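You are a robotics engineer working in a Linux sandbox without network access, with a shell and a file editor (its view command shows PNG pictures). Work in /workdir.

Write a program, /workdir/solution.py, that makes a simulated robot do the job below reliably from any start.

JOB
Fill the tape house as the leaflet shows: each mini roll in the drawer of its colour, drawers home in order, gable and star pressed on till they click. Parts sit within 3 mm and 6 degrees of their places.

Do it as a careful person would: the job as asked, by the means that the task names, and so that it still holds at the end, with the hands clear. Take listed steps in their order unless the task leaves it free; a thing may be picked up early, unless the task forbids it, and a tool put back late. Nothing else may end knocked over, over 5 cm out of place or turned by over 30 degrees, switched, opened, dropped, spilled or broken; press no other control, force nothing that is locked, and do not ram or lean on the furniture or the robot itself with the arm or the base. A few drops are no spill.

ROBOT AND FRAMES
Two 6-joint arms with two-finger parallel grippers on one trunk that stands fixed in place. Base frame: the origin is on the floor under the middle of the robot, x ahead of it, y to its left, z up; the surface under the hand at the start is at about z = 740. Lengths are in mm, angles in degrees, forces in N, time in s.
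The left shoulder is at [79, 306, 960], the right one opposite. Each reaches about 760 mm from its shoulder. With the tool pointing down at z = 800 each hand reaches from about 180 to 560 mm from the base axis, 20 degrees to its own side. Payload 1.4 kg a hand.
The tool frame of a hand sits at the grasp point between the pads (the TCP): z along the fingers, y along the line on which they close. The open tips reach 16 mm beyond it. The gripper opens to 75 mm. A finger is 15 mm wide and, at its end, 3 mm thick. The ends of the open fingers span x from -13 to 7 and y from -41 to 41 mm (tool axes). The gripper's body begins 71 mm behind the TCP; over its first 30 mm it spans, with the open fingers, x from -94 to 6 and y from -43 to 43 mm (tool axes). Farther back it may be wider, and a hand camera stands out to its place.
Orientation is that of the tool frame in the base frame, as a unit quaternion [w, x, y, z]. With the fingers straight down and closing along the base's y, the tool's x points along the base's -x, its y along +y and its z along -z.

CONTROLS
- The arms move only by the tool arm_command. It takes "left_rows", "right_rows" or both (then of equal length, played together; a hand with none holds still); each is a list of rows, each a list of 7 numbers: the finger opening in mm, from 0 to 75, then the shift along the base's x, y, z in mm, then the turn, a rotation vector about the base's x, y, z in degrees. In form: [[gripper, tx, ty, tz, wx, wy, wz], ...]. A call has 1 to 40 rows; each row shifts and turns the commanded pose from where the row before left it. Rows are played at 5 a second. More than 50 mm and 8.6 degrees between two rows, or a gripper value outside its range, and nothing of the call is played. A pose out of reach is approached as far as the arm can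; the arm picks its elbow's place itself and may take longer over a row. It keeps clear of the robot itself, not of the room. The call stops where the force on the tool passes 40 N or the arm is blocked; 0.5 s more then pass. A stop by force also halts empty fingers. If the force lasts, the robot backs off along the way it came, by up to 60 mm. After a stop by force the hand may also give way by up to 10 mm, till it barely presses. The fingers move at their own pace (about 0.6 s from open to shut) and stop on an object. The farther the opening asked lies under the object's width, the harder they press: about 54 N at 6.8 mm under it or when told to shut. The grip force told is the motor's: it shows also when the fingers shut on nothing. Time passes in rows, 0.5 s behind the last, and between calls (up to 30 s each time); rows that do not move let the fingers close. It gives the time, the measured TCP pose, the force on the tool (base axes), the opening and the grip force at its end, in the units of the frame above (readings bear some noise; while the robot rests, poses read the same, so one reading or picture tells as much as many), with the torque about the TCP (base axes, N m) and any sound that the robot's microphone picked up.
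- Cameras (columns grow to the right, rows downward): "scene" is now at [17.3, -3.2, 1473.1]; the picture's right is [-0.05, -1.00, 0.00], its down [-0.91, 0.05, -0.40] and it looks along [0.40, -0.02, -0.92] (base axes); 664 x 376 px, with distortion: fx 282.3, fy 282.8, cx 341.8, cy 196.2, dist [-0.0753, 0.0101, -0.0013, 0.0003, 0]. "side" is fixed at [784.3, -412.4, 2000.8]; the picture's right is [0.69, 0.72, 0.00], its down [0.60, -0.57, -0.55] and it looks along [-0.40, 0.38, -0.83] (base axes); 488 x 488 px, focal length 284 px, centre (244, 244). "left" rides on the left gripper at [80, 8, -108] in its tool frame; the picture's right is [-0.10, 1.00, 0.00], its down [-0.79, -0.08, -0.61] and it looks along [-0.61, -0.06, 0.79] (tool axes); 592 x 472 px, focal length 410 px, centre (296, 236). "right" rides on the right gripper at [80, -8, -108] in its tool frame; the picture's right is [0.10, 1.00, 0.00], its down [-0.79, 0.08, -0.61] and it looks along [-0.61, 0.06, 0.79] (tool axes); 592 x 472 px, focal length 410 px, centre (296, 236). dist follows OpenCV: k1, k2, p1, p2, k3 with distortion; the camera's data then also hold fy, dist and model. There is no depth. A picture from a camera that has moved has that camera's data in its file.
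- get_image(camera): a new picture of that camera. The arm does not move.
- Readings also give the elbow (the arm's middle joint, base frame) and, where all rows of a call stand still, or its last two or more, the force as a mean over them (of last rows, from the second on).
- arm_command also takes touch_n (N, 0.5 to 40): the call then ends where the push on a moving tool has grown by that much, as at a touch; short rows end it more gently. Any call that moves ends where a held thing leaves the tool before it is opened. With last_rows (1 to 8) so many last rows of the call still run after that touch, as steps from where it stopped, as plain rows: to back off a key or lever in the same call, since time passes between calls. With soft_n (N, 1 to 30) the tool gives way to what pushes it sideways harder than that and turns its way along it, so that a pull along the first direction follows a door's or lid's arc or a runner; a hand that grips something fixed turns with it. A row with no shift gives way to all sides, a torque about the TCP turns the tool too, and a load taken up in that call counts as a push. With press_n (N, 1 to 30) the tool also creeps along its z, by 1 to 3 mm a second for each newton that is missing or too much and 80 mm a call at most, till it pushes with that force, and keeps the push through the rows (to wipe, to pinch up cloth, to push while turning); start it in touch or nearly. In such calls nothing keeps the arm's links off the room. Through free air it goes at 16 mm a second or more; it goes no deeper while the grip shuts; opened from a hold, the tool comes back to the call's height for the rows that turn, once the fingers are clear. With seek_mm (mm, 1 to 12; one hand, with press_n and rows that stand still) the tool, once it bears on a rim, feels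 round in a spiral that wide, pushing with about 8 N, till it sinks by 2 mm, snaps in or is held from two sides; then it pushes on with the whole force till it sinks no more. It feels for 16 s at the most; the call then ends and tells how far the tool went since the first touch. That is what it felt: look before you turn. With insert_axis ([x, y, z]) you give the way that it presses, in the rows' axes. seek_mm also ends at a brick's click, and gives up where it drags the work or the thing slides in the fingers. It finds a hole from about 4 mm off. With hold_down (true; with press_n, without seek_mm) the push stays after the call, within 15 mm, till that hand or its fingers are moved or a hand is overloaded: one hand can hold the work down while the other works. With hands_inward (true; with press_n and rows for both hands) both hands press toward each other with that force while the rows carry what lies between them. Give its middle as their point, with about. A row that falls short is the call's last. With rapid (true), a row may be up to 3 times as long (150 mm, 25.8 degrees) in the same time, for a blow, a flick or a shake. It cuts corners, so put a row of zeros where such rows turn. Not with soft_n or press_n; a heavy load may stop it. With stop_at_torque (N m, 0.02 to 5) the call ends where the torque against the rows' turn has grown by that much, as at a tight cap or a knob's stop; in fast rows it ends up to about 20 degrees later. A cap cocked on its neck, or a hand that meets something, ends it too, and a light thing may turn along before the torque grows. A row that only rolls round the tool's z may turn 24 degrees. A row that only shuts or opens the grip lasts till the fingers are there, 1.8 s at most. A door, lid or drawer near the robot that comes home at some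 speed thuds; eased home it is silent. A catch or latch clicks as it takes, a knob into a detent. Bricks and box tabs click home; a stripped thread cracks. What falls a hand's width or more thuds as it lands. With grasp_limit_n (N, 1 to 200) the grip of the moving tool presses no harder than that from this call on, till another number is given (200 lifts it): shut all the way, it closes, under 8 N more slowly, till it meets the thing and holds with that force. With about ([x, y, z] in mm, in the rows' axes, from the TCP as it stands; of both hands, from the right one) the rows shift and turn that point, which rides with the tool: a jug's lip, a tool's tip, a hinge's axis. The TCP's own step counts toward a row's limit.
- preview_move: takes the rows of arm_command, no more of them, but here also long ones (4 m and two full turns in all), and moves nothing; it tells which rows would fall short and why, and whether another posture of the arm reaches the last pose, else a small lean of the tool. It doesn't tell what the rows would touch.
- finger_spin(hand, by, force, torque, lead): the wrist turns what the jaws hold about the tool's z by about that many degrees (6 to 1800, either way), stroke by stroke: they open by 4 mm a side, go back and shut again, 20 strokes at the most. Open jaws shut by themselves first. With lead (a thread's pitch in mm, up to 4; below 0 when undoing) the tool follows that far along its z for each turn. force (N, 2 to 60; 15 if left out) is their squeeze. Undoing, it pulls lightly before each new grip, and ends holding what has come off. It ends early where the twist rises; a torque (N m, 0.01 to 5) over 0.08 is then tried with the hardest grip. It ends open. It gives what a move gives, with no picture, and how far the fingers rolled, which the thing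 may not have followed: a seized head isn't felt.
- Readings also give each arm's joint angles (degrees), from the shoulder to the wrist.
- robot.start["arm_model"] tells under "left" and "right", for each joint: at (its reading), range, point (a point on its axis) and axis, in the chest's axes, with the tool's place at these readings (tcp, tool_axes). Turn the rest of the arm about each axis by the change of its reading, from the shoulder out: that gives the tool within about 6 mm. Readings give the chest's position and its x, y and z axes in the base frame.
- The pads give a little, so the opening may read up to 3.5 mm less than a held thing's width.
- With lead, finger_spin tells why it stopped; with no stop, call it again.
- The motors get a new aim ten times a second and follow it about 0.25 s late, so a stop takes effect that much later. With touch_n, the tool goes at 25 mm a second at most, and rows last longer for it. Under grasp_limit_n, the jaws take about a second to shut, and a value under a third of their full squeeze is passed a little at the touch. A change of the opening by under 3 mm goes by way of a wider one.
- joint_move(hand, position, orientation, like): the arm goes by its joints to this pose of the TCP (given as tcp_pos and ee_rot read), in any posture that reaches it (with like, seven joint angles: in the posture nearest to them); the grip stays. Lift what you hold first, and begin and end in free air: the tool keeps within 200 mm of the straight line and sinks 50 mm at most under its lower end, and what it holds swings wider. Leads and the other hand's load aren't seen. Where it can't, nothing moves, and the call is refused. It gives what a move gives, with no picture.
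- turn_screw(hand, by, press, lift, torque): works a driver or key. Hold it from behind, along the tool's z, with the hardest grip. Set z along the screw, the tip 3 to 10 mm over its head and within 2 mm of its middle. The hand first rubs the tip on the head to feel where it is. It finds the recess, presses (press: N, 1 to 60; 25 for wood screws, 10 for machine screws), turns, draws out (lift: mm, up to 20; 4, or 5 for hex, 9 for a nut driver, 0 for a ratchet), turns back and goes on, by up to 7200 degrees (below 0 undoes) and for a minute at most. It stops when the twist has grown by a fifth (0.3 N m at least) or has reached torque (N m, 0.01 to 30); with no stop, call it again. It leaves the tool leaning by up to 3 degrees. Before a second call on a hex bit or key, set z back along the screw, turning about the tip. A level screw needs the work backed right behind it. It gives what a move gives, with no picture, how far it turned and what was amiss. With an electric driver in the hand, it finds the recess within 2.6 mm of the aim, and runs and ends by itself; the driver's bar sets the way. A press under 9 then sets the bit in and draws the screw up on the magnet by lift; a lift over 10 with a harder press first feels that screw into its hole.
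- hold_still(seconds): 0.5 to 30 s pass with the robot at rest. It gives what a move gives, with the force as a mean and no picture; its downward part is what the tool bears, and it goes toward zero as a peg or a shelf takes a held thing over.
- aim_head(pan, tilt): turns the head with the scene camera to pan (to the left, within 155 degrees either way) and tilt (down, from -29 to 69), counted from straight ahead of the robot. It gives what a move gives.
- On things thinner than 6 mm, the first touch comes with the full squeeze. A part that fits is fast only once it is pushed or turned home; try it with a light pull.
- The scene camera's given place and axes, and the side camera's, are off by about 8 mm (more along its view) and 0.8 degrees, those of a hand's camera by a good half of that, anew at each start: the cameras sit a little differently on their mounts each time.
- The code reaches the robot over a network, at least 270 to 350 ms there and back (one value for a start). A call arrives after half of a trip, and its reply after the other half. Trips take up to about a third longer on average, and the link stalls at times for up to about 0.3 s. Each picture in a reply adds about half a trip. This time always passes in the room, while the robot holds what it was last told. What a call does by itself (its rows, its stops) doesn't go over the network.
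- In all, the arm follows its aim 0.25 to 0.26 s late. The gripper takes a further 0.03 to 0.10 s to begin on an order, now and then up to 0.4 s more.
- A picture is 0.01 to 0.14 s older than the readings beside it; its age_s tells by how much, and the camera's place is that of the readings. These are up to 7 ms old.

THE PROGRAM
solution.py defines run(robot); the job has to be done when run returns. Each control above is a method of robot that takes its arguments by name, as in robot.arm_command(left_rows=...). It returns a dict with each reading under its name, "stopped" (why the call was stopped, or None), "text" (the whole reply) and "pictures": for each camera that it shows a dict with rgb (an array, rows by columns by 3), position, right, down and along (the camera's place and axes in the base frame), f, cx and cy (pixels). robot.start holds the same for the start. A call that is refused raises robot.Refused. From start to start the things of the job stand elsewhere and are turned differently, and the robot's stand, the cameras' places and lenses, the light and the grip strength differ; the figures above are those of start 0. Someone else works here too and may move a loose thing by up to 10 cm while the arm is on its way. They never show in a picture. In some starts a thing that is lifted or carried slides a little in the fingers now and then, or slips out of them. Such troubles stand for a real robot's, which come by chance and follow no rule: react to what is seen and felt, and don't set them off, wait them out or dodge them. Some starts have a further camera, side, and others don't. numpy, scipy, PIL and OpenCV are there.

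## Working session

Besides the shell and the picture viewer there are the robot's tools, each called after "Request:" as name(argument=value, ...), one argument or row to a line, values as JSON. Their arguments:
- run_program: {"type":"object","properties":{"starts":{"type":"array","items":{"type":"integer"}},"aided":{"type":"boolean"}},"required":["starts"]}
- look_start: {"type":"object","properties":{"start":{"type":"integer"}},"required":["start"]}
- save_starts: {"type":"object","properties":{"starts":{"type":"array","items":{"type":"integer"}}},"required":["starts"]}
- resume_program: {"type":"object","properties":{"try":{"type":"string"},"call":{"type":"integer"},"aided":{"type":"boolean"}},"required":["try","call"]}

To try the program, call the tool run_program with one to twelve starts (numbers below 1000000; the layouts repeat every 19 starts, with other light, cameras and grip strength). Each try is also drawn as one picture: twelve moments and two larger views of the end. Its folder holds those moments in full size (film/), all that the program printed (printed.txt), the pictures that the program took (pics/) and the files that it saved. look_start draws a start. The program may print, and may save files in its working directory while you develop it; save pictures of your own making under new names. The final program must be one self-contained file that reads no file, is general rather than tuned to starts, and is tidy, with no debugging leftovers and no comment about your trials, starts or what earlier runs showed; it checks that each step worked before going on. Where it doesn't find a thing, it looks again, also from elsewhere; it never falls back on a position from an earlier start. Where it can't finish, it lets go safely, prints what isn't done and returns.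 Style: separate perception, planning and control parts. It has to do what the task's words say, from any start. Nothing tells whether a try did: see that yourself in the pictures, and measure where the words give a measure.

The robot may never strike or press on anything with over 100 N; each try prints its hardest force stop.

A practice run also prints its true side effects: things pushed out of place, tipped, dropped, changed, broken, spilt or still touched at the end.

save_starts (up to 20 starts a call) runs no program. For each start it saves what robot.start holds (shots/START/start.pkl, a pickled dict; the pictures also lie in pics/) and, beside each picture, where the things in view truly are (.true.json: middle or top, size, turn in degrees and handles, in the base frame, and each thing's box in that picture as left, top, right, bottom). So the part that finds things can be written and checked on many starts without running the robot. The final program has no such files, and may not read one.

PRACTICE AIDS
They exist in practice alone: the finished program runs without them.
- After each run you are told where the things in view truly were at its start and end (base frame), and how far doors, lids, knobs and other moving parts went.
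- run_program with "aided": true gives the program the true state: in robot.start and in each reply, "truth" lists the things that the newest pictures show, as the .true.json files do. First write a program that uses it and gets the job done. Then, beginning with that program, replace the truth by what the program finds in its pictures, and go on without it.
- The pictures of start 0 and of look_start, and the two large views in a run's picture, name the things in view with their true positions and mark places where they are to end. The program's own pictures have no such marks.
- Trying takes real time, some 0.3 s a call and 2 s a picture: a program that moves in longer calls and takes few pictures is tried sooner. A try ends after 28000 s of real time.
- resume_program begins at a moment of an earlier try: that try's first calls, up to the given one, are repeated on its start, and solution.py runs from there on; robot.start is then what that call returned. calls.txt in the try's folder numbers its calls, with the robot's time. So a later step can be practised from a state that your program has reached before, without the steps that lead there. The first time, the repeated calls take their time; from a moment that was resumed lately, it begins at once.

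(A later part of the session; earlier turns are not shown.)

```bash
cd /workdir/dev; cat > r3.py <<'E'
from m2 import *
import sys
for run,k in (('39',693),('47',743),('51',679),('53',450)):
    L=logs('../runs/022_start'+run)
    for kk in range(k-1,k+2):
        n,kw,d=L[kk]
        if n=='arm_command' and 'out of reach' in d['text']:
            side='left' if 'left_rows' in kw else 'right'
            print(run,kk,side,len(kw[side+'_rows']),d['text'][:500].split('\n')[0:3],d[side+'_tcp_pos'],d[side+'_joint angles'],d[side+'_elbow'])
            print([l for l in d['text'].split('\n') if 'reach' in l])
            break
E
python3 r3.py; cat src/30_kinematics.py
```

```text
39 693 left 5 ['t: 1184.9', 'left_tcp_pos: [318.8, 5.1, 792.7]', 'left_ee_rot: [0.288, 0.0, 0.957, -0.014]'] [318.8, 5.1, 792.7] [54.9, 27.2, 0.0, 119.2, 11.4, 115.8, 49.7] [141.9, 184.7, 1194.5]
["left hand out of reach, approached as far as the arm can: row 2 (row 2: the arm would meet the robot's body; short by 10.0 mm and 1.0 degrees)"]
47 743 right 7 ['t: 1283.0', 'left_tcp_pos: [250.7, 348.5, 1012.1]', 'left_ee_rot: [0.012, -0.096, 0.995, -0.003]'] [315.9, 32.0, 787.1] [58.5, 35.3, 0.0, 105.8, 21.8, 117.1, 51.9] [149.1, -154.3, 1175.6]
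["right hand out of reach, approached as far as the arm can: row 4 (row 4: the arm would meet the robot's body; short by 6.0 mm and 0.0 degrees)"]
51 679 right 5 ['t: 1273.6', 'left_tcp_pos: [229.0, 337.7, 1006.1]', 'left_ee_rot: [-0.015, -0.082, 0.997, 0.001]'] [234.0, 240.1, 788.9] [70.9, 62.8, 0.0, 54.2, 37.4, 80.8, -20.1] [140.4, -58.8, 1080.4]
["right hand out of reach, approached as far as the arm can: row 2 (row 2: the arm would meet the robot's body; short by 7.0 mm and 0.0 degrees)"]
53 450 left 22 ['t: 805.7', 'left_tcp_pos: [314.3, 90.9, 790.0]', 'left_ee_rot: [0.249, 0.066, 0.966, -0.02]'] [314.3, 90.9, 790.0] [43.5, 16.7, 0.0, 135.5, 3.5, 106.1, 32.2] [129.7, 231.6, 1213.5]
["left hand out of reach, approached as far as the arm can: row 20 (row 20: the arm would meet the robot's body; short by 5.0 mm and 3.0 degrees)"]
# =============================================================================
# Kinematics: the arm as drawn, and as it truly stands
# =============================================================================

JOINT_LOW = np.array([-148.0, -88.0, 22.0, -88.0, 2.0, -118.0])
JOINT_HIGH = np.array([173.0, 118.0, 175.0, 88.0, 178.0, 118.0])
UPPER_ARM, FOREARM, WRIST_LINK = 264.0, np.array([-60.0, 245.0]), 74.0
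FLANGE_TO_TOOL = shift(44.0, 0.0, 166.3)
LINK_MASSES = ((1.47, (0, 0, 130)), (0.98, (-50, 0, 125)), (0.47, (-35, 0, 55)), (0.4, (0, 0, 10)),
               (0.55, (0, 0, 75)))
FINGERS_DOWN = turn("y", 180.0)


def pointing(yaw, tilt, roll=0.0):
    """The tool pointing down, tilted toward the direction yaw and rolled about its own z."""
    return turn("z", yaw) @ turn("y", np.negative(tilt)) @ turn("z", roll) @ FINGERS_DOWN


class Chain:
    """One arm's links. Side is +1 for the left arm and -1 for the right, its mirror image."""

    def __init__(self, side, chest):
        self.side = side
        self.shoulder = np.add(chest, (60.0, 300.0 * side, 0.0))
        mirror = np.diag([1.0, side, 1.0, 1.0])
        self.mount = mirror @ from_step([79.7, 7.8, -107.9, -28.44, -31.38, 91.77]) @ np.diag([side, 1.0, 1.0, 1.0])

    def frames(self, joints):
        """The frames of the six joints and of the tool."""
        q = np.moveaxis(joints, -1, 0)
        links = (pose(self.shoulder) @ turn("z", -self.side * q[0]),
                 shift(20.0) @ turn("y", q[1]),
                 shift(z=UPPER_ARM) @ turn("y", q[2]),
                 shift(FOREARM[0], 0.0, FOREARM[1]) @ turn("y", q[3]),
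                 shift(z=WRIST_LINK) @ turn("x", self.side * (90 - q[4])),
                 turn("z", -self.side * q[5]),
                 FLANGE_TO_TOOL)
        return list(itertools.accumulate(links, np.matmul))

    def tool(self, joints):
        return self.frames(joints)[-1]

    def axes(self, frames):
        """The directions about which the joints' angles grow."""
        signs = (-self.side, 1, 1, 1, -self.side, -self.side)
        return [sign * frame[..., :3, k] for frame, sign, k in zip(frames, signs, (2, 1, 1, 1, 0, 2))]

    def twists(self, frames):
        """The step about the origin that a degree of each joint gives, as six columns."""
        axes = np.array(self.axes(frames))
        return np.c_[np.radians(np.cross([frame[:3, 3] for frame in frames[:6]], axes)), axes].T

    def loads(self, joints):
        """The torque (N m) that the arm's own weight puts on each joint."""
        frames = self.frames(joints)
        axes = self.axes(frames)
        loads, moment, mass = np.zeros(np.shape(joints)), 0.0, 0.0
        for k in range(5, 0, -1):
            link_mass, centre = LINK_MASSES[k - 1]
            mass += link_mass
            moment = moment + link_mass * (frames[k] @ (*centre, 1.0))[..., :3]
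            lever = moment - mass * frames[k][..., :3, 3]
            loads[..., k] = 9.81e-3 * (lever[..., 0] * axes[k][..., 1] - lever[..., 1] * axes[k][..., 0])
        return loads

    def solve(self, tool):
        """The joint angles for tool poses. Where the arm is too short, the elbow is past its limit by as much."""
        wrist = (tool @ inverse(FLANGE_TO_TOOL))[..., :3, 3] - self.shoulder
        azimuth = np.degrees(np.arctan2(wrist[..., 1], wrist[..., 0]))
        hand = turn("z", -azimuth) @ tool @ FINGERS_DOWN
        pitch = np.arctan2(hand[..., 0, 2], hand[..., 2, 2])
        sway = np.degrees(np.arcsin(-hand[..., 1, 2].clip(-1, 1)))
        roll = np.degrees(np.arctan2(hand[..., 1, 0], hand[..., 1, 1]))
        out = np.hypot(wrist[..., 0], wrist[..., 1]) - 20.0 + WRIST_LINK * np.sin(pitch)
        up = wrist[..., 2] + WRIST_LINK * np.cos(pitch)
        forearm = np.linalg.norm(FOREARM)
        cosine = (out ** 2 + up ** 2 - UPPER_ARM ** 2 - forearm ** 2) / (2 * UPPER_ARM * forearm)
        bend = np.arccos(cosine.clip(-1, 1))
        lift = np.arctan2(out, up) - np.arctan2(forearm * np.sin(bend), UPPER_ARM + forearm * np.cos(bend))
        elbow = bend - np.arctan2(*FOREARM)
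        return np.stack([-self.side * azimuth, np.degrees(lift), np.degrees(elbow) - 100 * (cosine - 1).clip(0),
                         np.degrees(pitch - lift - elbow) + 180, 90 + self.side * sway, self.side * roll], axis=-1)

    def sharpen(self, joints, position):
        """Coarsely read joint angles, corrected by the finer reading of the tool's position."""
        frames = self.frames(joints)
        rates = (step_map(pose(-frames[-1][:3, 3])) @ self.twists(frames))[:3]
        miss = position - frames[-1][:3, 3]
        return joints + rates.T @ np.linalg.solve(rates @ rates.T + 2.0 * np.eye(3), miss)


def slack(joints):
    """How many degrees are left to the nearest joint limit."""
    return np.minimum(joints - JOINT_LOW, JOINT_HIGH - joints).min(axis=-1)


def unstretched(joints, least=21.0):
    """Rows of joint angles with the elbow kept from going straight, which shortens the arm by next to nothing."""
    bent = joints + np.outer((least - joints[:, 2].clip(13.8)).clip(0), (0, -0.49, 0, -0.51, 0, 0))
    bent[:, 2] = bent[:, 2].clip(least)
    return bent


class ArmModel:
    """Where a hand truly is, given its motors' readings and the faults estimated so far."""

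    shape = PALM
    OFFSETS, FLEX, BASE, MOUNT, WANDER = (slice(k, k + 6) for k in range(0, 30, 6))
    EXPECTED = np.r_[np.zeros(6), 0, 0.05, 0.2, 0.35, 0.8, 0, 0, 0, 0, 0, -0.8, 0, np.zeros(12)]
    WANDER_SPREAD = np.array([0.5, 0.5, 0.5, 0.08, 0.08, 0.08])
    SPREAD = np.r_[1.5, 1.5, 2, 3, 2, 2.5, 0.01, 0.05, 0.15, 0.4, 0.6, 0.01, 10, 10, 10, 0.4, 0.8, 0.1,
                   2.5, 2.5, 5, 0.5, 0.5, 0.5, WANDER_SPREAD]
    BACKLASH = np.array([0.14, 0.04, 0.02, 0.02, 0.06, 0.05])

    def __init__(self, name, chest, estimate):
        self.name = name
        self.chain = Chain(1 if name == "left" else -1, chest)
        self.estimate = estimate
        self.slot = estimate.add(self.EXPECTED, self.SPREAD)
        self.joints = None
        self.heading = np.zeros(6)
        self.travelled = 0.0
        self.opening = MAX_OPENING
        self.known = None, None

    def read(self, joints, opening):
        if self.joints is not None:
            self.heading = (self.heading + (joints - self.joints) / self.BACKLASH).clip(-1, 1)
            self.travelled += np.linalg.norm(joints - self.joints)
        self.joints, self.opening = joints, max(0.0, opening)

    @property
    def faults(self):
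        return self.estimate.mean[self.slot]

    @property
    def base(self):
        return pose(self.chain.shoulder) @ from_step(self.faults[self.BASE]) @ pose(-self.chain.shoulder)

    def bending(self, joints):
        return self.faults[self.OFFSETS] + self.faults[self.FLEX] * self.chain.loads(joints)

    def frames(self, joints, heading=0.0):
        base = self.base
        frames = [base @ f for f in self.chain.frames(joints + self.bending(joints) - self.BACKLASH * heading)]
        frames[-1] = frames[-1] @ from_step(self.faults[self.WANDER])
        return frames

    def solve(self, tool):
        """The readings at which the tool truly has these poses, backlash aside."""
        true = self.chain.solve(inverse(self.base) @ tool @ inverse(from_step(self.faults[self.WANDER])))
        return true - self.bending(true - self.bending(true))

    @property
    def pose(self):
        state = self.joints.tobytes(), self.faults.tobytes()
        if state != self.known[0]:
            self.known = state, self.frames(self.joints, self.heading)[-1]
        return self.known[1]

    @property
    def mount(self):
        return self.chain.mount @ from_step(self.faults[self.MOUNT])

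    @property
    def camera(self):
        return self.pose @ self.mount

    def rates(self):
        """The tool's step about the origin for a unit of each unknown."""
        frames = self.frames(self.joints, self.heading)
        twists = self.chain.twists(frames)
        block = np.hstack([twists, twists * self.chain.loads(self.joints), step_map(pose(self.chain.shoulder)),
                           np.zeros((6, 6)), step_map(frames[-1])])
        return self.estimate.columns(self.slot, block)

    def mount_rates(self):
        """The same for the camera, as far as it does not move with the tool."""
        return self.estimate.columns(self.slot[self.MOUNT], step_map(self.camera))

    def forget_wander(self):
        """What the model leaves unexplained fades as the arm moves on."""
        kept = 0.9 * math.exp(-self.travelled / 40)
        self.estimate.fade(self.slot[self.WANDER], kept, self.WANDER_SPREAD * math.sqrt(1 - kept ** 2))
        self.travelled = 0.0
```

```bash
cd /workdir/dev; cat src/60_routes.py
```

```text
# =============================================================================
# Planning: room around the arm, and routes through it
# =============================================================================

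def balls(points, radius):
    return np.c_[points, np.full(len(points), radius)]


FINGER_BALLS = np.vstack([balls(finger.skin, 0.0) for finger in FINGERS.values()])
BODY_BALLS = np.vstack([balls(box(np.linspace(-82, -6, 5), np.linspace(-44, 44, 6), (-78, -92)), 13.0),
                        balls(box([-44], [0], (-115, -140, -165)), 42.0), balls(box((0, 25, 50), [0], [-122]), 15.0),
                        balls(box([81], (-8, 8), [-112]), 17.5)])
FINGER_SIDES = np.repeat(list(FINGERS), [len(finger.skin) for finger in FINGERS.values()])
LINKS = [Shape([prism(circle(47, 8, (x, 0)), 2, (-40, length))], 50.0) for x, length in ((FOREARM[0] / 2, 240), (0, 95))]
FAR = 40.0
# The robot's body, as the height and the front of a low part and a high part.
TRUNK = ((860.0, 170.0), (1000.0, 90.0))


def placed(things):
    """Things as obstacles: shapes with poses."""
    return [(thing.shape, thing.pose) for thing in things]


def arm_parts(arm, tool, opening):
    """An arm from its elbow on as obstacles, with its tool at a pose."""
    frames = arm.frames(arm.solve(tool))
    return [*hand_parts(tool, opening), (WRIST, tool), *zip(LINKS, frames[2:4])]


def skin_of(things, frame):
    """Points all over some things, in a frame."""
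    return np.vstack([np.zeros((0, 3)), *(carry(inverse(frame) @ thing.pose, thing.shape.skin) for thing in things)])


def room_among(obstacles, points, radii=0.0):
    """For each row of points, the least distance of their balls from any obstacle."""
    radii = np.broadcast_to(radii, points.shape[1])
    room = np.full(len(points), FAR)
    low, high = points.min(axis=1) - radii.max(), points.max(axis=1) + radii.max()
    for shape, place in obstacles:
        corners = carry(place, box(*shape.bulk.bounds.T))
        bottom, top = corners.min(axis=0) - 0.7 * FAR, corners.max(axis=0) + 0.7 * FAR
        rows = np.flatnonzero(((low < top) & (high > bottom)).all(axis=1))
        near = points[rows]
        row, column = np.nonzero(((near + radii[:, None] > bottom) & (near - radii[:, None] < top)).all(axis=2))
        if len(row):
            gaps = shape.bulk.distance(carry(inverse(place), near[row, column])) - radii[column]
            np.minimum.at(room, rows[row], gaps)
    return room


class Space:
    """The room that an arm, and what it holds, has among the things.

    A wall may stand at the table's rim, unless the arm already is beyond it.
    """

    def __init__(self, world, arm, ignore=(), with_other_hand=False):
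        self.world, self.arm = world, arm
        load = skin_of([thing for thing in world.things if thing.root is arm and thing not in ignore], arm.pose)
        self.carried = np.vstack([FINGER_BALLS, BODY_BALLS, balls(load, 0.0)])
        self.obstacles = placed(thing for thing in world.things if thing.root is not arm and thing not in ignore)
        self.obstacles += [part for other in world.arms if with_other_hand and other is not arm
                           for part in arm_parts(other, other.pose, other.opening)]
        points, radii = self.balls(arm.pose[None], arm.joints[None], np.array([arm.opening]))
        self.beyond_rim = max(RIM_WIDTH, (radii - world.inside_rims(points)).max() + 3.0)

    def balls(self, tools, joints, openings):
        """The centres of the balls that fill the load, the hand and the forearm, and their radii."""
        frames = self.arm.frames(joints)
        hand = carry(tools, self.carried[:, :3])
        hand[:, :len(FINGER_SIDES)] += FINGER_SIDES[:, None] * (tools[:, :3, 1] * openings[:, None] / 2)[:, None]
        links = [carry(frames[2], box([FOREARM[0] / 2], [0], (0, 65, 130, 195))),
                 carry(frames[3], [(0, 0, 0), (0, 0, 50)])]
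        return np.concatenate([hand, *links], axis=1), np.r_[self.carried[:, 3], np.full(6, 45.0)]

    def room(self, tools, openings, least_slack=1.5):
        """The room at each tool pose: below zero in a collision or out of reach."""
        joints = self.arm.solve(tools)
        room = np.full(len(tools), -50.0)
        able = slack(joints) > least_slack
        if able.any():
            points, radii = self.balls(tools[able], joints[able], np.broadcast_to(openings, len(tools))[able])
            inside = self.world.inside_rims(points) + self.beyond_rim - radii
            as_read = carry(self.arm.chain.tool(joints[able]), BODY_BALLS[:, :3])
            ahead = [np.maximum(as_read[..., 2] - top, as_read[..., 0] - front) for top, front in TRUNK]
            room[able] = np.min([room_among(self.obstacles, points, radii), inside.min(axis=1),
                                 (np.min(ahead, axis=0) - BODY_BALLS[:, 3]).min(axis=1) + 5.0,
                                 (points[..., 2] - radii).min(axis=1) - TABLE], axis=0)
        return room

    def blind(self, tools):
        """Whether the house stands between the camera and the fingers at each tool pose."""
        sight = np.linspace(self.arm.mount[:3, 3], (0, 0, 10), 12)[:-3]
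        return room_among([part for part in self.obstacles if part[0] is HOUSE], carry(tools, sight)) < 8


def to_polar(arm, tool):
    """A tool pose as bearing, radius and height from the shoulder's axis, twist, and two angles of swing."""
    x, y, _ = tool[:3, 3] - arm.chain.shoulder
    bearing = math.degrees(math.atan2(y, x))
    hand = turn("z", -bearing) @ tool @ FINGERS_DOWN
    twist = yaw_of(hand)
    return np.r_[bearing, math.hypot(x, y), tool[2, 3], twist, turn_vector((turn("z", -twist) @ hand)[:3, :3])[:2]]


def from_polar(arm, polar):
    bearing, radius, height, twist = polar.T[:4]
    swing = identities([len(polar)])
    swing[:, :3, :3] = Rotation.from_rotvec(np.c_[polar[:, 4:], np.zeros(len(polar))], degrees=True).as_matrix()
    return upright(*arm.chain.shoulder[:2], height, bearing) @ upright(radius, 0, 0, twist) @ swing @ FINGERS_DOWN


POLAR_SCALE = np.array([7.5, 1.0, 1.0, 3.0, 4.0, 4.0])


def route(space, start, goal, opening, wanted_room=12.0):
    """Tool poses that lead from start to goal clear of all things, low where possible; None if there is no way."""
    arm = space.arm
    ends = np.array([to_polar(arm, start), to_polar(arm, goal)])
    lifts, pulls = grid((0, 30, 65, 100, 150, 210), (0, 70, 160))
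    detours = np.c_[np.zeros(len(lifts)), -pulls, lifts, np.zeros((len(lifts), 3))][1:]
    nodes = np.vstack([ends, *(end + detours for end in ends)])
    nodes = np.vstack([nodes, *(np.c_[nodes[2:, :3], np.tile(end[3:], (len(nodes) - 2, 1))] for end in ends)])
    nodes = nodes[np.sort(np.unique(np.c_[nodes, np.arange(len(nodes)) == 1].round(), axis=0, return_index=True)[1])]
    least_slack = min(1.5, slack(arm.solve(start)) - 1.0)
    rooms = space.room(from_polar(arm, nodes), opening, least_slack)
    if rooms[1] <= -50:
        return None
    ends_room = rooms[:2].clip(None, wanted_room)
    nodes = nodes[(rooms > wanted_room) | (np.arange(len(nodes)) < 2)]
    lengths = np.linalg.norm((nodes[:, None] - nodes) * POLAR_SCALE, axis=2)
    costs, legs = lengths + 30.0, {}
    while True:
        way = shortest_way(costs)
        if way is None:
            return None
        for a, b in zip(way, way[1:]):
            if (a, b) not in legs:
                leg = np.linspace(nodes[a], nodes[b], int(lengths[a, b] / 14) + 2)
                from_ends = np.linalg.norm((leg[:, None] - ends) * POLAR_SCALE, axis=2)
                needed = np.where(from_ends < 45, ends_room - 1.0, (ends_room - 1.0).clip(0) + 0.15 * (from_ends - 45))
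                legs[a, b] = from_polar(arm, leg)
                if (space.room(legs[a, b], opening, least_slack) < needed.min(axis=1).clip(None, wanted_room))[1:].any():
                    costs[a, b] = np.inf
                    break
        else:
            return np.concatenate([legs[a, b] for a, b in zip(way, way[1:])])


def shortest_way(costs):
    """The cheapest chain of nodes from node 0 to node 1."""
    total, before = np.full(len(costs), np.inf), np.zeros(len(costs), int)
    total[0] = 0.0
    for _ in range(4):
        through = total[:, None] + costs
        better = through.min(axis=0) < total
        total[better], before[better] = through.min(axis=0)[better], through.argmin(axis=0)[better]
    way = [1]
    while np.isfinite(total[1]) and way[0] != 0:
        way.insert(0, before[way[0]])
    return way if way[0] == 0 else None


def best_view(world, weights, highest_only=False):
    """The arm and tool pose from which the most of the weighted table spots show, and how well each one does."""
    options = []
    wanted = np.flatnonzero(weights > 0.03 * weights.max())
    stations = ((280, 1000), (430, 960), (380, 900), (520, 940), (550, 890))[:2 if highest_only else None]
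    bearings, yaws, tilts = grid(np.arange(-42, 43, 14), (-60, -30, 0, 30, 60), (0, 15, 30))
    for arm in world.arms:
        tools = np.concatenate([upright(*arm.chain.shoulder[:2], height, bearings) @ shift(radius)
                                @ pointing(yaws, tilts) for radius, height in stations])
        if arm.chain.side not in world.rims:
            tools = tools[arm.chain.side * (tools[:, 1, 3] - arm.chain.shoulder[1]) < -30]
        tools = tools[Space(world, arm).room(tools, arm.opening) > 25]
        points = carry(inverse(tools @ arm.mount), TABLE_SPOTS[wanted])
        across, down = (points[..., k] / points[..., 2].clip(1) for k in (0, 1))
        inside = (np.abs(across) < 0.62) & (down > -0.48) & (down < np.where(np.abs(across) > 0.3, 0.4, -0.05))
        scores = inside * plainness(points)
        for k in np.argsort(-(scores @ weights[wanted]))[:40]:
            shown = np.zeros(len(weights))
            shown[wanted] = scores[k]
            for thing in world.things:
                if thing.shape not in SMALL and shown.any():
                    back = inverse(thing.pose)
                    eye = (back @ tools[k] @ arm.mount)[:3, 3]
                    shown[shown > 0] *= ~thing.shape.bulk.hides(carry(back, TABLE_SPOTS[shown > 0]), eye)
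            way = np.abs(arm.solve(tools[k]) - arm.joints).max()
            options.append((shown @ weights / (1 + way / 200), arm, tools[k], shown))
    return max(options, key=lambda option: option[0])[1:]
```

```bash
cd /workdir/dev; grep -l preview_move *.py; cat rec.py; cat mk.sh; grep -n "def gap" -A4 src/10*; grep -h -o "row [0-9]*: [^;]*;" -r ../runs/*/notes.txt ../runs/*/printed.txt 2>/dev/null | sed 's/row [0-9]*//' | sort | uniq -c
```

```text
e13.py


# ---- dev only: recorder ----
import pickle, time, traceback, zlib
np.set_printoptions(precision=1, suppress=True, linewidth=200)
class Rec:
    def __init__(s, robot):
        s.robot = robot; s.start = robot.start; s.Refused = robot.Refused; s.n = 0; s.t = 0
        s.f = open('log.pkl', 'wb'); s.out = open('notes.txt', 'w'); s.put('start', {}, robot.start)
    def put(s, name, kw, r):
        d = {k: v for k, v in r.items() if k not in ('arm_model', 'pictures')}
        d['pictures'] = {c: {k: (zlib.crc32(np.ascontiguousarray(v).tobytes()) if k == 'rgb' else v) for k, v in p.items()} for c, p in r.get('pictures', {}).items()}
        s.last = r; s.t = r.get('t', s.t)
        pickle.dump((name, kw, d), s.f); s.f.flush()
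    def note(s, *a):
        print('[%d %.0f]' % (s.n, s.t), *a, file=s.out, flush=True)
    def __getattr__(s, name):
        def call(**kw):
            r = getattr(s.robot, name)(**kw); s.n += 1; s.put(name, kw, r); return r
        return call
def true_pose(t):
    return upright(t['centre'][0], t['centre'][1], 740, t['yaw'] + 90.) @ shift({'little drawer': 6, 'plywood house': -41.7}.get(t['name'], 0))
def run(robot):
    global REC, note
    REC = robot if hasattr(type(robot), 'note') else Rec(robot); note = REC.note
    try: main(REC)
    except Exception:
        note(traceback.format_exc()); print(traceback.format_exc().splitlines()[-1])
    print('calls', REC.n, 't', REC.t, 'cpu %.0f' % time.process_time())
def dump(world, name):
    pickle.dump(([(NOUNS[t.shape],t.pose,t.seen,t.colour,t.side_votes) for t in world.things],[a.faults for a in world.arms],world.rims),open(name,'wb'))
def _short(a):
    if isinstance(a,Thing): return str(a)
    if isinstance(a,Arm): return a.name
    if isinstance(a,Move): return 'Move(%s c%.0f w%.0f tilt%.0f tw%.0f@%.0f -> %s yaw%.0f %s)'%(a.arm.name,a.cost,a.grasp.width,180-lean_of(a.grasp.seat),yaw_of(a.grasp.displacement),a.grasp.seat[1,3],a.goal[:2,3].round(),yaw_of(a.goal),[str(b) for b in a.blockers])
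    if isinstance(a,Grasp): return 'Grasp(w%.0f tilt%.0f)'%(a.width,180-lean_of(a.seat))
    if isinstance(a,Shape): return NOUNS[a]
    return a if isinstance(a,(str,int)) else ''
def _traced(name,f):
    def g(*a,**k):
        note(name,*[s for s in map(_short,a) if s!=''])
        return f(*a,**k)
    return g
def trace(*names):
    for n in names:
        if '.' in n: c,m=n.split('.');setattr(globals()[c],m,_traced(m,getattr(globals()[c],m)))
        else: globals()[n]=_traced(n,globals()[n])
_watch=watch
def watch(arm,*things,**k):
    try: _watch(arm,*things,**k)
    finally: note('   see',*['%s %s m%d%s'%(t,'%.2f/%.2f'%(t.sighting.support,t.sighting.share) if t.sighting else None,t.missed,' '+str(to_step(inverse(t.seat)@t.place)) if t.bearer else '') for t in things])
_straight=Arm.straight
def straight(s,*goals,**k):
    r=_straight(s,*goals,**k);e=to_step(pose(-goals[-1][:3,3])@s.pose@inverse(goals[-1])@pose(goals[-1][:3,3]))
    note('   str err',e,'w%.1f'%s.opening,r.get('heard',''));return r
Arm.straight=straight
_Tinit=Trouble.__init__
def _ti(s,*a): note('!!',*a);_Tinit(s,*a)
Trouble.__init__=_ti
_nudge=Arm.nudge
def nudge(s,goal,spot,lever):
    e=lambda:(carry(s.pose,spot)-carry(goal,spot));a=s.aim;b=e();_nudge(s,goal,spot,lever);note('   nudge',b,'->',e(),'J',[k+1 for k in range(6) if abs(s.aim-a)[k]>1e-6])
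Arm.nudge=nudge
_feel=Entry.feel
def feel(s,*st):
    r=_feel(s,*st);note('   feel',st[-1],'-> %.1f'%r[0],np.array(r[1]));return r
Entry.feel=feel
_press=Arm.press
def press(s,tool,spot,force):
    r=_press(s,tool,spot,force);note('   press',force,'|'.join(l for l in r['text'].split('\n') if not l.startswith(('left','right','chest','head','t:'))));return r
Arm.press=press
_flook=Fitting.look
def flook(s):
    try: _flook(s)
    finally: note('   fit',to_step(inverse(s.bearer.pose@s.seat)@s.part.pose))
Fitting.look=flook
_cen=centred
def centred(r,a):
    note('   off_aim',off_aim(r));return _cen(r,a)
_gu=Job.give_up
def give_up(s): note('GIVE UP',traceback.format_exc()[-900:] if 'Trouble' not in traceback.format_exc().splitlines()[-1] else '');_gu(s)
Job.give_up=give_up
TRACED=('carry_out','slide','pick','set_down','drop_in','centre','Entry.run','push_home','clasp','release','Job.stow','find','Job.make_way','Job.bring_near','Job.mount','Job.put_back','Fitting.run','Job.inspect','Job.gather')
_wipe=Arm.wipe
def wipe(s,tool,spot,force):
    b=s.pose;r=_wipe(s,tool,spot,force);note('   wipe asked',(tool-b)[:3,3],'went',(s.pose-b)[:3,3],r.get('heard',''));return r
Arm.wipe=wipe
cd /workdir; (for f in dev/src/*.py; do cat $f; echo; echo; done; for f in rec.py "$@"; do cat dev/$f; done) > solution.py; python3 -c "import solution" && rm -rf __pycache__
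101:def gap(a, b):
102-    """Level distance between the origins of poses."""
103-    return np.linalg.norm(a[..., :2, 3] - b[..., :2, 3], axis=-1)
104-
105-
     20 : joint 4 at its end (1 is at the shoulder);
```

```bash
cd /workdir/dev; cat e13.py; grep -l "robot's body" ../runs/*/*.txt | head; cat > r4.py <<'E'
from m2 import *
import glob,re
for run in sorted(glob.glob('../runs/0*_start*')):
    try: L=logs(run)
    except Exception: continue
    for k,(n,kw,d) in enumerate(L):
        if n=='arm_command' and 'out of reach' in d.get('text',''):
            side='left' if 'left_rows' in kw else 'right'
            m=re.search(r'\(row \d+: (.*?)\)$',[l for l in d['text'].split('\n') if 'reach' in l][0])
            print(run[8:],k,side,d[side+'_tcp_pos'],d[side+'_joint angles'],m and m[1][:70])
E
python3 r4.py | tail -40
```

```text
import re
def main(robot):
    s=robot.start;out=[]
    P=pose(s['left_tcp_pos'],Rotation.from_quat(np.roll(s['left_ee_rot'],-1)).as_matrix())
    for y,tilt,yaw,z in itertools.product((-70,0,70,150,240),(0,20,33,48),(-50,-15,20),(760,830,930)):
        T=shift(400,y,z)@pointing(yaw,tilt)
        if slack(Chain(1,(0,0,960)).solve(T))<2: continue
        rows=[[60,*(T-P)[:3,3].tolist(),*turn_vector(T[:3,:3]@P[:3,:3].T).tolist()]]+[[60,-8,0,0,0,0,0]]*32
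        t=robot.preview_move(left_rows=rows)['text'];out.append((y,tilt,yaw,z,t))
    pickle.dump(out,open('pre.pkl','wb'))Traceback (most recent call last):
  File "/workdir/dev/r4.py", line 6, in <module>
    for k,(n,kw,d) in enumerate(L):
          ^^^^^^^^
ValueError: too many values to unpack (expected 3)
```

```bash
cd /workdir/dev; sed -i 's/for k,(n,kw,d) in enumerate(L):/for k,x in enumerate(L):\n        if len(x)!=3: break\n        n,kw,d=x/' r4.py; python3 r4.py 2>&1| tail -32; ls ../runs/*/pre.pkl; python3 - <<'E'
import pickle,glob
o=pickle.load(open(glob.glob('../runs/*/pre.pkl')[0],'rb'));print(len(o));print(o[20])
E
```

```text
021_start29 248 left [369.9, 84.7, 976.8] [36.3, -10.2, 0.0, 127.2, 12.1, 94.3, 2.8] the arm would meet the other arm; short by 15.0 mm and 1.0 degrees
021_start29 249 left [369.7, 84.6, 976.7] [36.4, -10.2, 0.0, 127.2, 12.1, 94.3, 2.8] the arm would meet the other arm; short by 11.0 mm and 1.0 degrees
021_start32 266 right [475.6, -1.4, 941.9] [43.6, 31.6, 0.0, 80.3, 33.2, 122.5, 31.3] the arm would meet the other arm; short by 4.0 mm and 1.0 degrees
021_start32 267 left [366.4, 76.9, 964.2] [37.9, -7.5, 0.0, 126.2, 13.0, 94.9, 2.3] the arm would meet the other arm; short by 15.0 mm and 1.0 degrees
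021_start32 268 left [366.4, 76.9, 964.2] [37.9, -7.5, 0.0, 126.2, 13.0, 94.9, 2.3] the arm would meet the other arm; short by 13.0 mm and 1.0 degrees
022_start38 471 left [316.4, 13.2, 790.2] [54.4, 26.9, 0.0, 119.9, 12.2, 115.3, 48.7] the arm would meet the robot's body; short by 4.0 mm and 0.0 degrees
022_start38 474 left [318.8, 10.8, 789.5] [54.5, 27.8, 0.0, 118.7, 12.8, 116.0, 49.7] the arm would meet the robot's body; short by 3.0 mm and 0.0 degrees
022_start38 618 right [316.2, -8.9, 790.8] [55.1, 29.2, 0.0, 115.3, 18.1, 116.4, 51.2] the arm would meet the robot's body; short by 6.0 mm and 0.0 degrees
022_start39 184 right [317.8, 23.2, 796.8] [57.2, 30.5, 0.0, 112.2, 16.4, 116.3, 54.2] the arm would meet the robot's body; short by 5.0 mm and 0.0 degrees
022_start39 269 left [306.4, -0.9, 791.2] [58.1, 34.9, 0.0, 104.6, 37.3, 121.7, 85.3] the arm would meet the robot's body; short by 6.0 mm and 0.0 degrees
022_start39 693 left [318.8, 5.1, 792.7] [54.9, 27.2, 0.0, 119.2, 11.4, 115.8, 49.7] the arm would meet the robot's body; short by 10.0 mm and 1.0 degrees
022_start39 698 left [318.8, 9.7, 784.0] [54.4, 28.9, 0.0, 118.4, 12.3, 115.5, 49.6] the arm would meet the robot's body; short by 4.0 mm and 0.0 degrees
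022_start39 701 left [317.7, 9.0, 788.8] [54.6, 27.8, 0.0, 118.8, 12.4, 115.5, 49.2] the arm would meet the robot's body; short by 10.0 mm and 1.0 degrees
022_start39 704 left [319.7, 6.2, 790.1] [54.6, 27.7, 0.0, 118.9, 11.6, 115.4, 49.5] the arm would meet the robot's body; short by 4.0 mm and 0.0 degrees
022_start47 743 right [315.9, 32.0, 787.1] [58.5, 35.3, 0.0, 105.8, 21.8, 117.1, 51.9] the arm would meet the robot's body; short by 6.0 mm and 0.0 degrees
022_start47 744 right [315.8, 32.0, 787.0] [58.5, 35.3, 0.0, 105.8, 21.8, 117.1, 51.9] the arm would meet the robot's body; short by 8.0 mm and 2.0 degrees
022_start47 745 right [316.2, 33.0, 786.8] [58.6, 35.3, 0.0, 106.1, 21.2, 117.1, 51.7] the arm would meet the robot's body; short by 6.0 mm and 1.0 degrees
022_start47 746 right [316.1, 33.0, 786.7] [58.6, 35.3, 0.0, 106.1, 21.2, 117.1, 51.7] the arm would meet the robot's body; short by 8.0 mm and 1.0 degrees
022_start47 747 right [316.1, 32.9, 786.7] [58.6, 35.3, 0.0, 106.1, 21.2, 117.1, 51.7] the arm would meet the robot's body; short by 8.0 mm and 1.0 degrees
022_start51 679 right [234.0, 240.1, 788.9] [70.9, 62.8, 0.0, 54.2, 37.4, 80.8, -20.1] the arm would meet the robot's body; short by 7.0 mm and 0.0 degrees
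022_start51 680 right [233.9, 240.0, 788.8] [70.9, 62.8, 0.0, 54.2, 37.4, 80.8, -20.1] the arm would meet the robot's body; short by 13.0 mm and 1.0 degrees
022_start51 681 right [233.9, 240.1, 788.7] [71.0, 62.8, 0.0, 54.1, 37.4, 80.8, -20.1] the arm would meet the robot's body; short by 11.0 mm and 1.0 degrees
022_start51 682 right [233.9, 240.1, 788.6] [71.0, 62.8, 0.0, 54.1, 37.4, 80.8, -20.1] the arm would meet the robot's body; short by 13.0 mm and 1.0 degrees
022_start52 409 left [314.8, 10.7, 791.1] [53.5, 25.8, 0.0, 121.6, 9.5, 112.2, 47.1] the arm would meet the robot's body; short by 5.0 mm and 0.0 degrees
022_start52 578 left [313.6, 7.9, 791.8] [54.1, 27.1, 0.0, 118.5, 14.3, 113.2, 51.8] the arm would meet the robot's body; short by 12.0 mm and 2.0 degrees
022_start52 581 left [316.9, 6.4, 795.5] [54.2, 26.3, 0.0, 119.3, 12.4, 114.1, 50.1] the arm would meet the robot's body; short by 5.0 mm and 1.0 degrees
022_start53 295 right [311.8, 36.5, 787.2] [63.8, 45.9, 0.0, 88.7, 49.8, 131.6, 95.6] the arm would meet the robot's body; short by 12.0 mm and 0.0 degrees
022_start53 450 left [314.3, 90.9, 790.0] [43.5, 16.7, 0.0, 135.5, 3.5, 106.1, 32.2] the arm would meet the robot's body; short by 5.0 mm and 3.0 degrees
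022_start53 451 left [314.2, 91.0, 789.9] [43.5, 16.7, 0.0, 135.5, 3.5, 106.1, 32.2] the arm would meet the robot's body; short by 9.0 mm and 2.0 degrees
022_start53 452 left [314.1, 91.0, 789.8] [43.5, 16.7, 0.0, 135.5, 3.5, 106.1, 32.2] the arm would meet the robot's body; short by 7.0 mm and 2.0 degrees
022_start53 453 left [314.0, 91.1, 789.8] [43.6, 16.7, 0.0, 135.5, 3.5, 106.1, 32.2] the arm would meet the robot's body; short by 7.0 mm and 2.0 degrees
022_start53 454 left [313.9, 91.1, 789.7] [43.6, 16.7, 0.0, 135.5, 3.5, 106.1, 32.2] the arm would meet the robot's body; short by 8.0 mm and 2.0 degrees
../runs/016_start0/pre.pkl
168
(-70, 48, -50, 930, 'every row is in reach')
```

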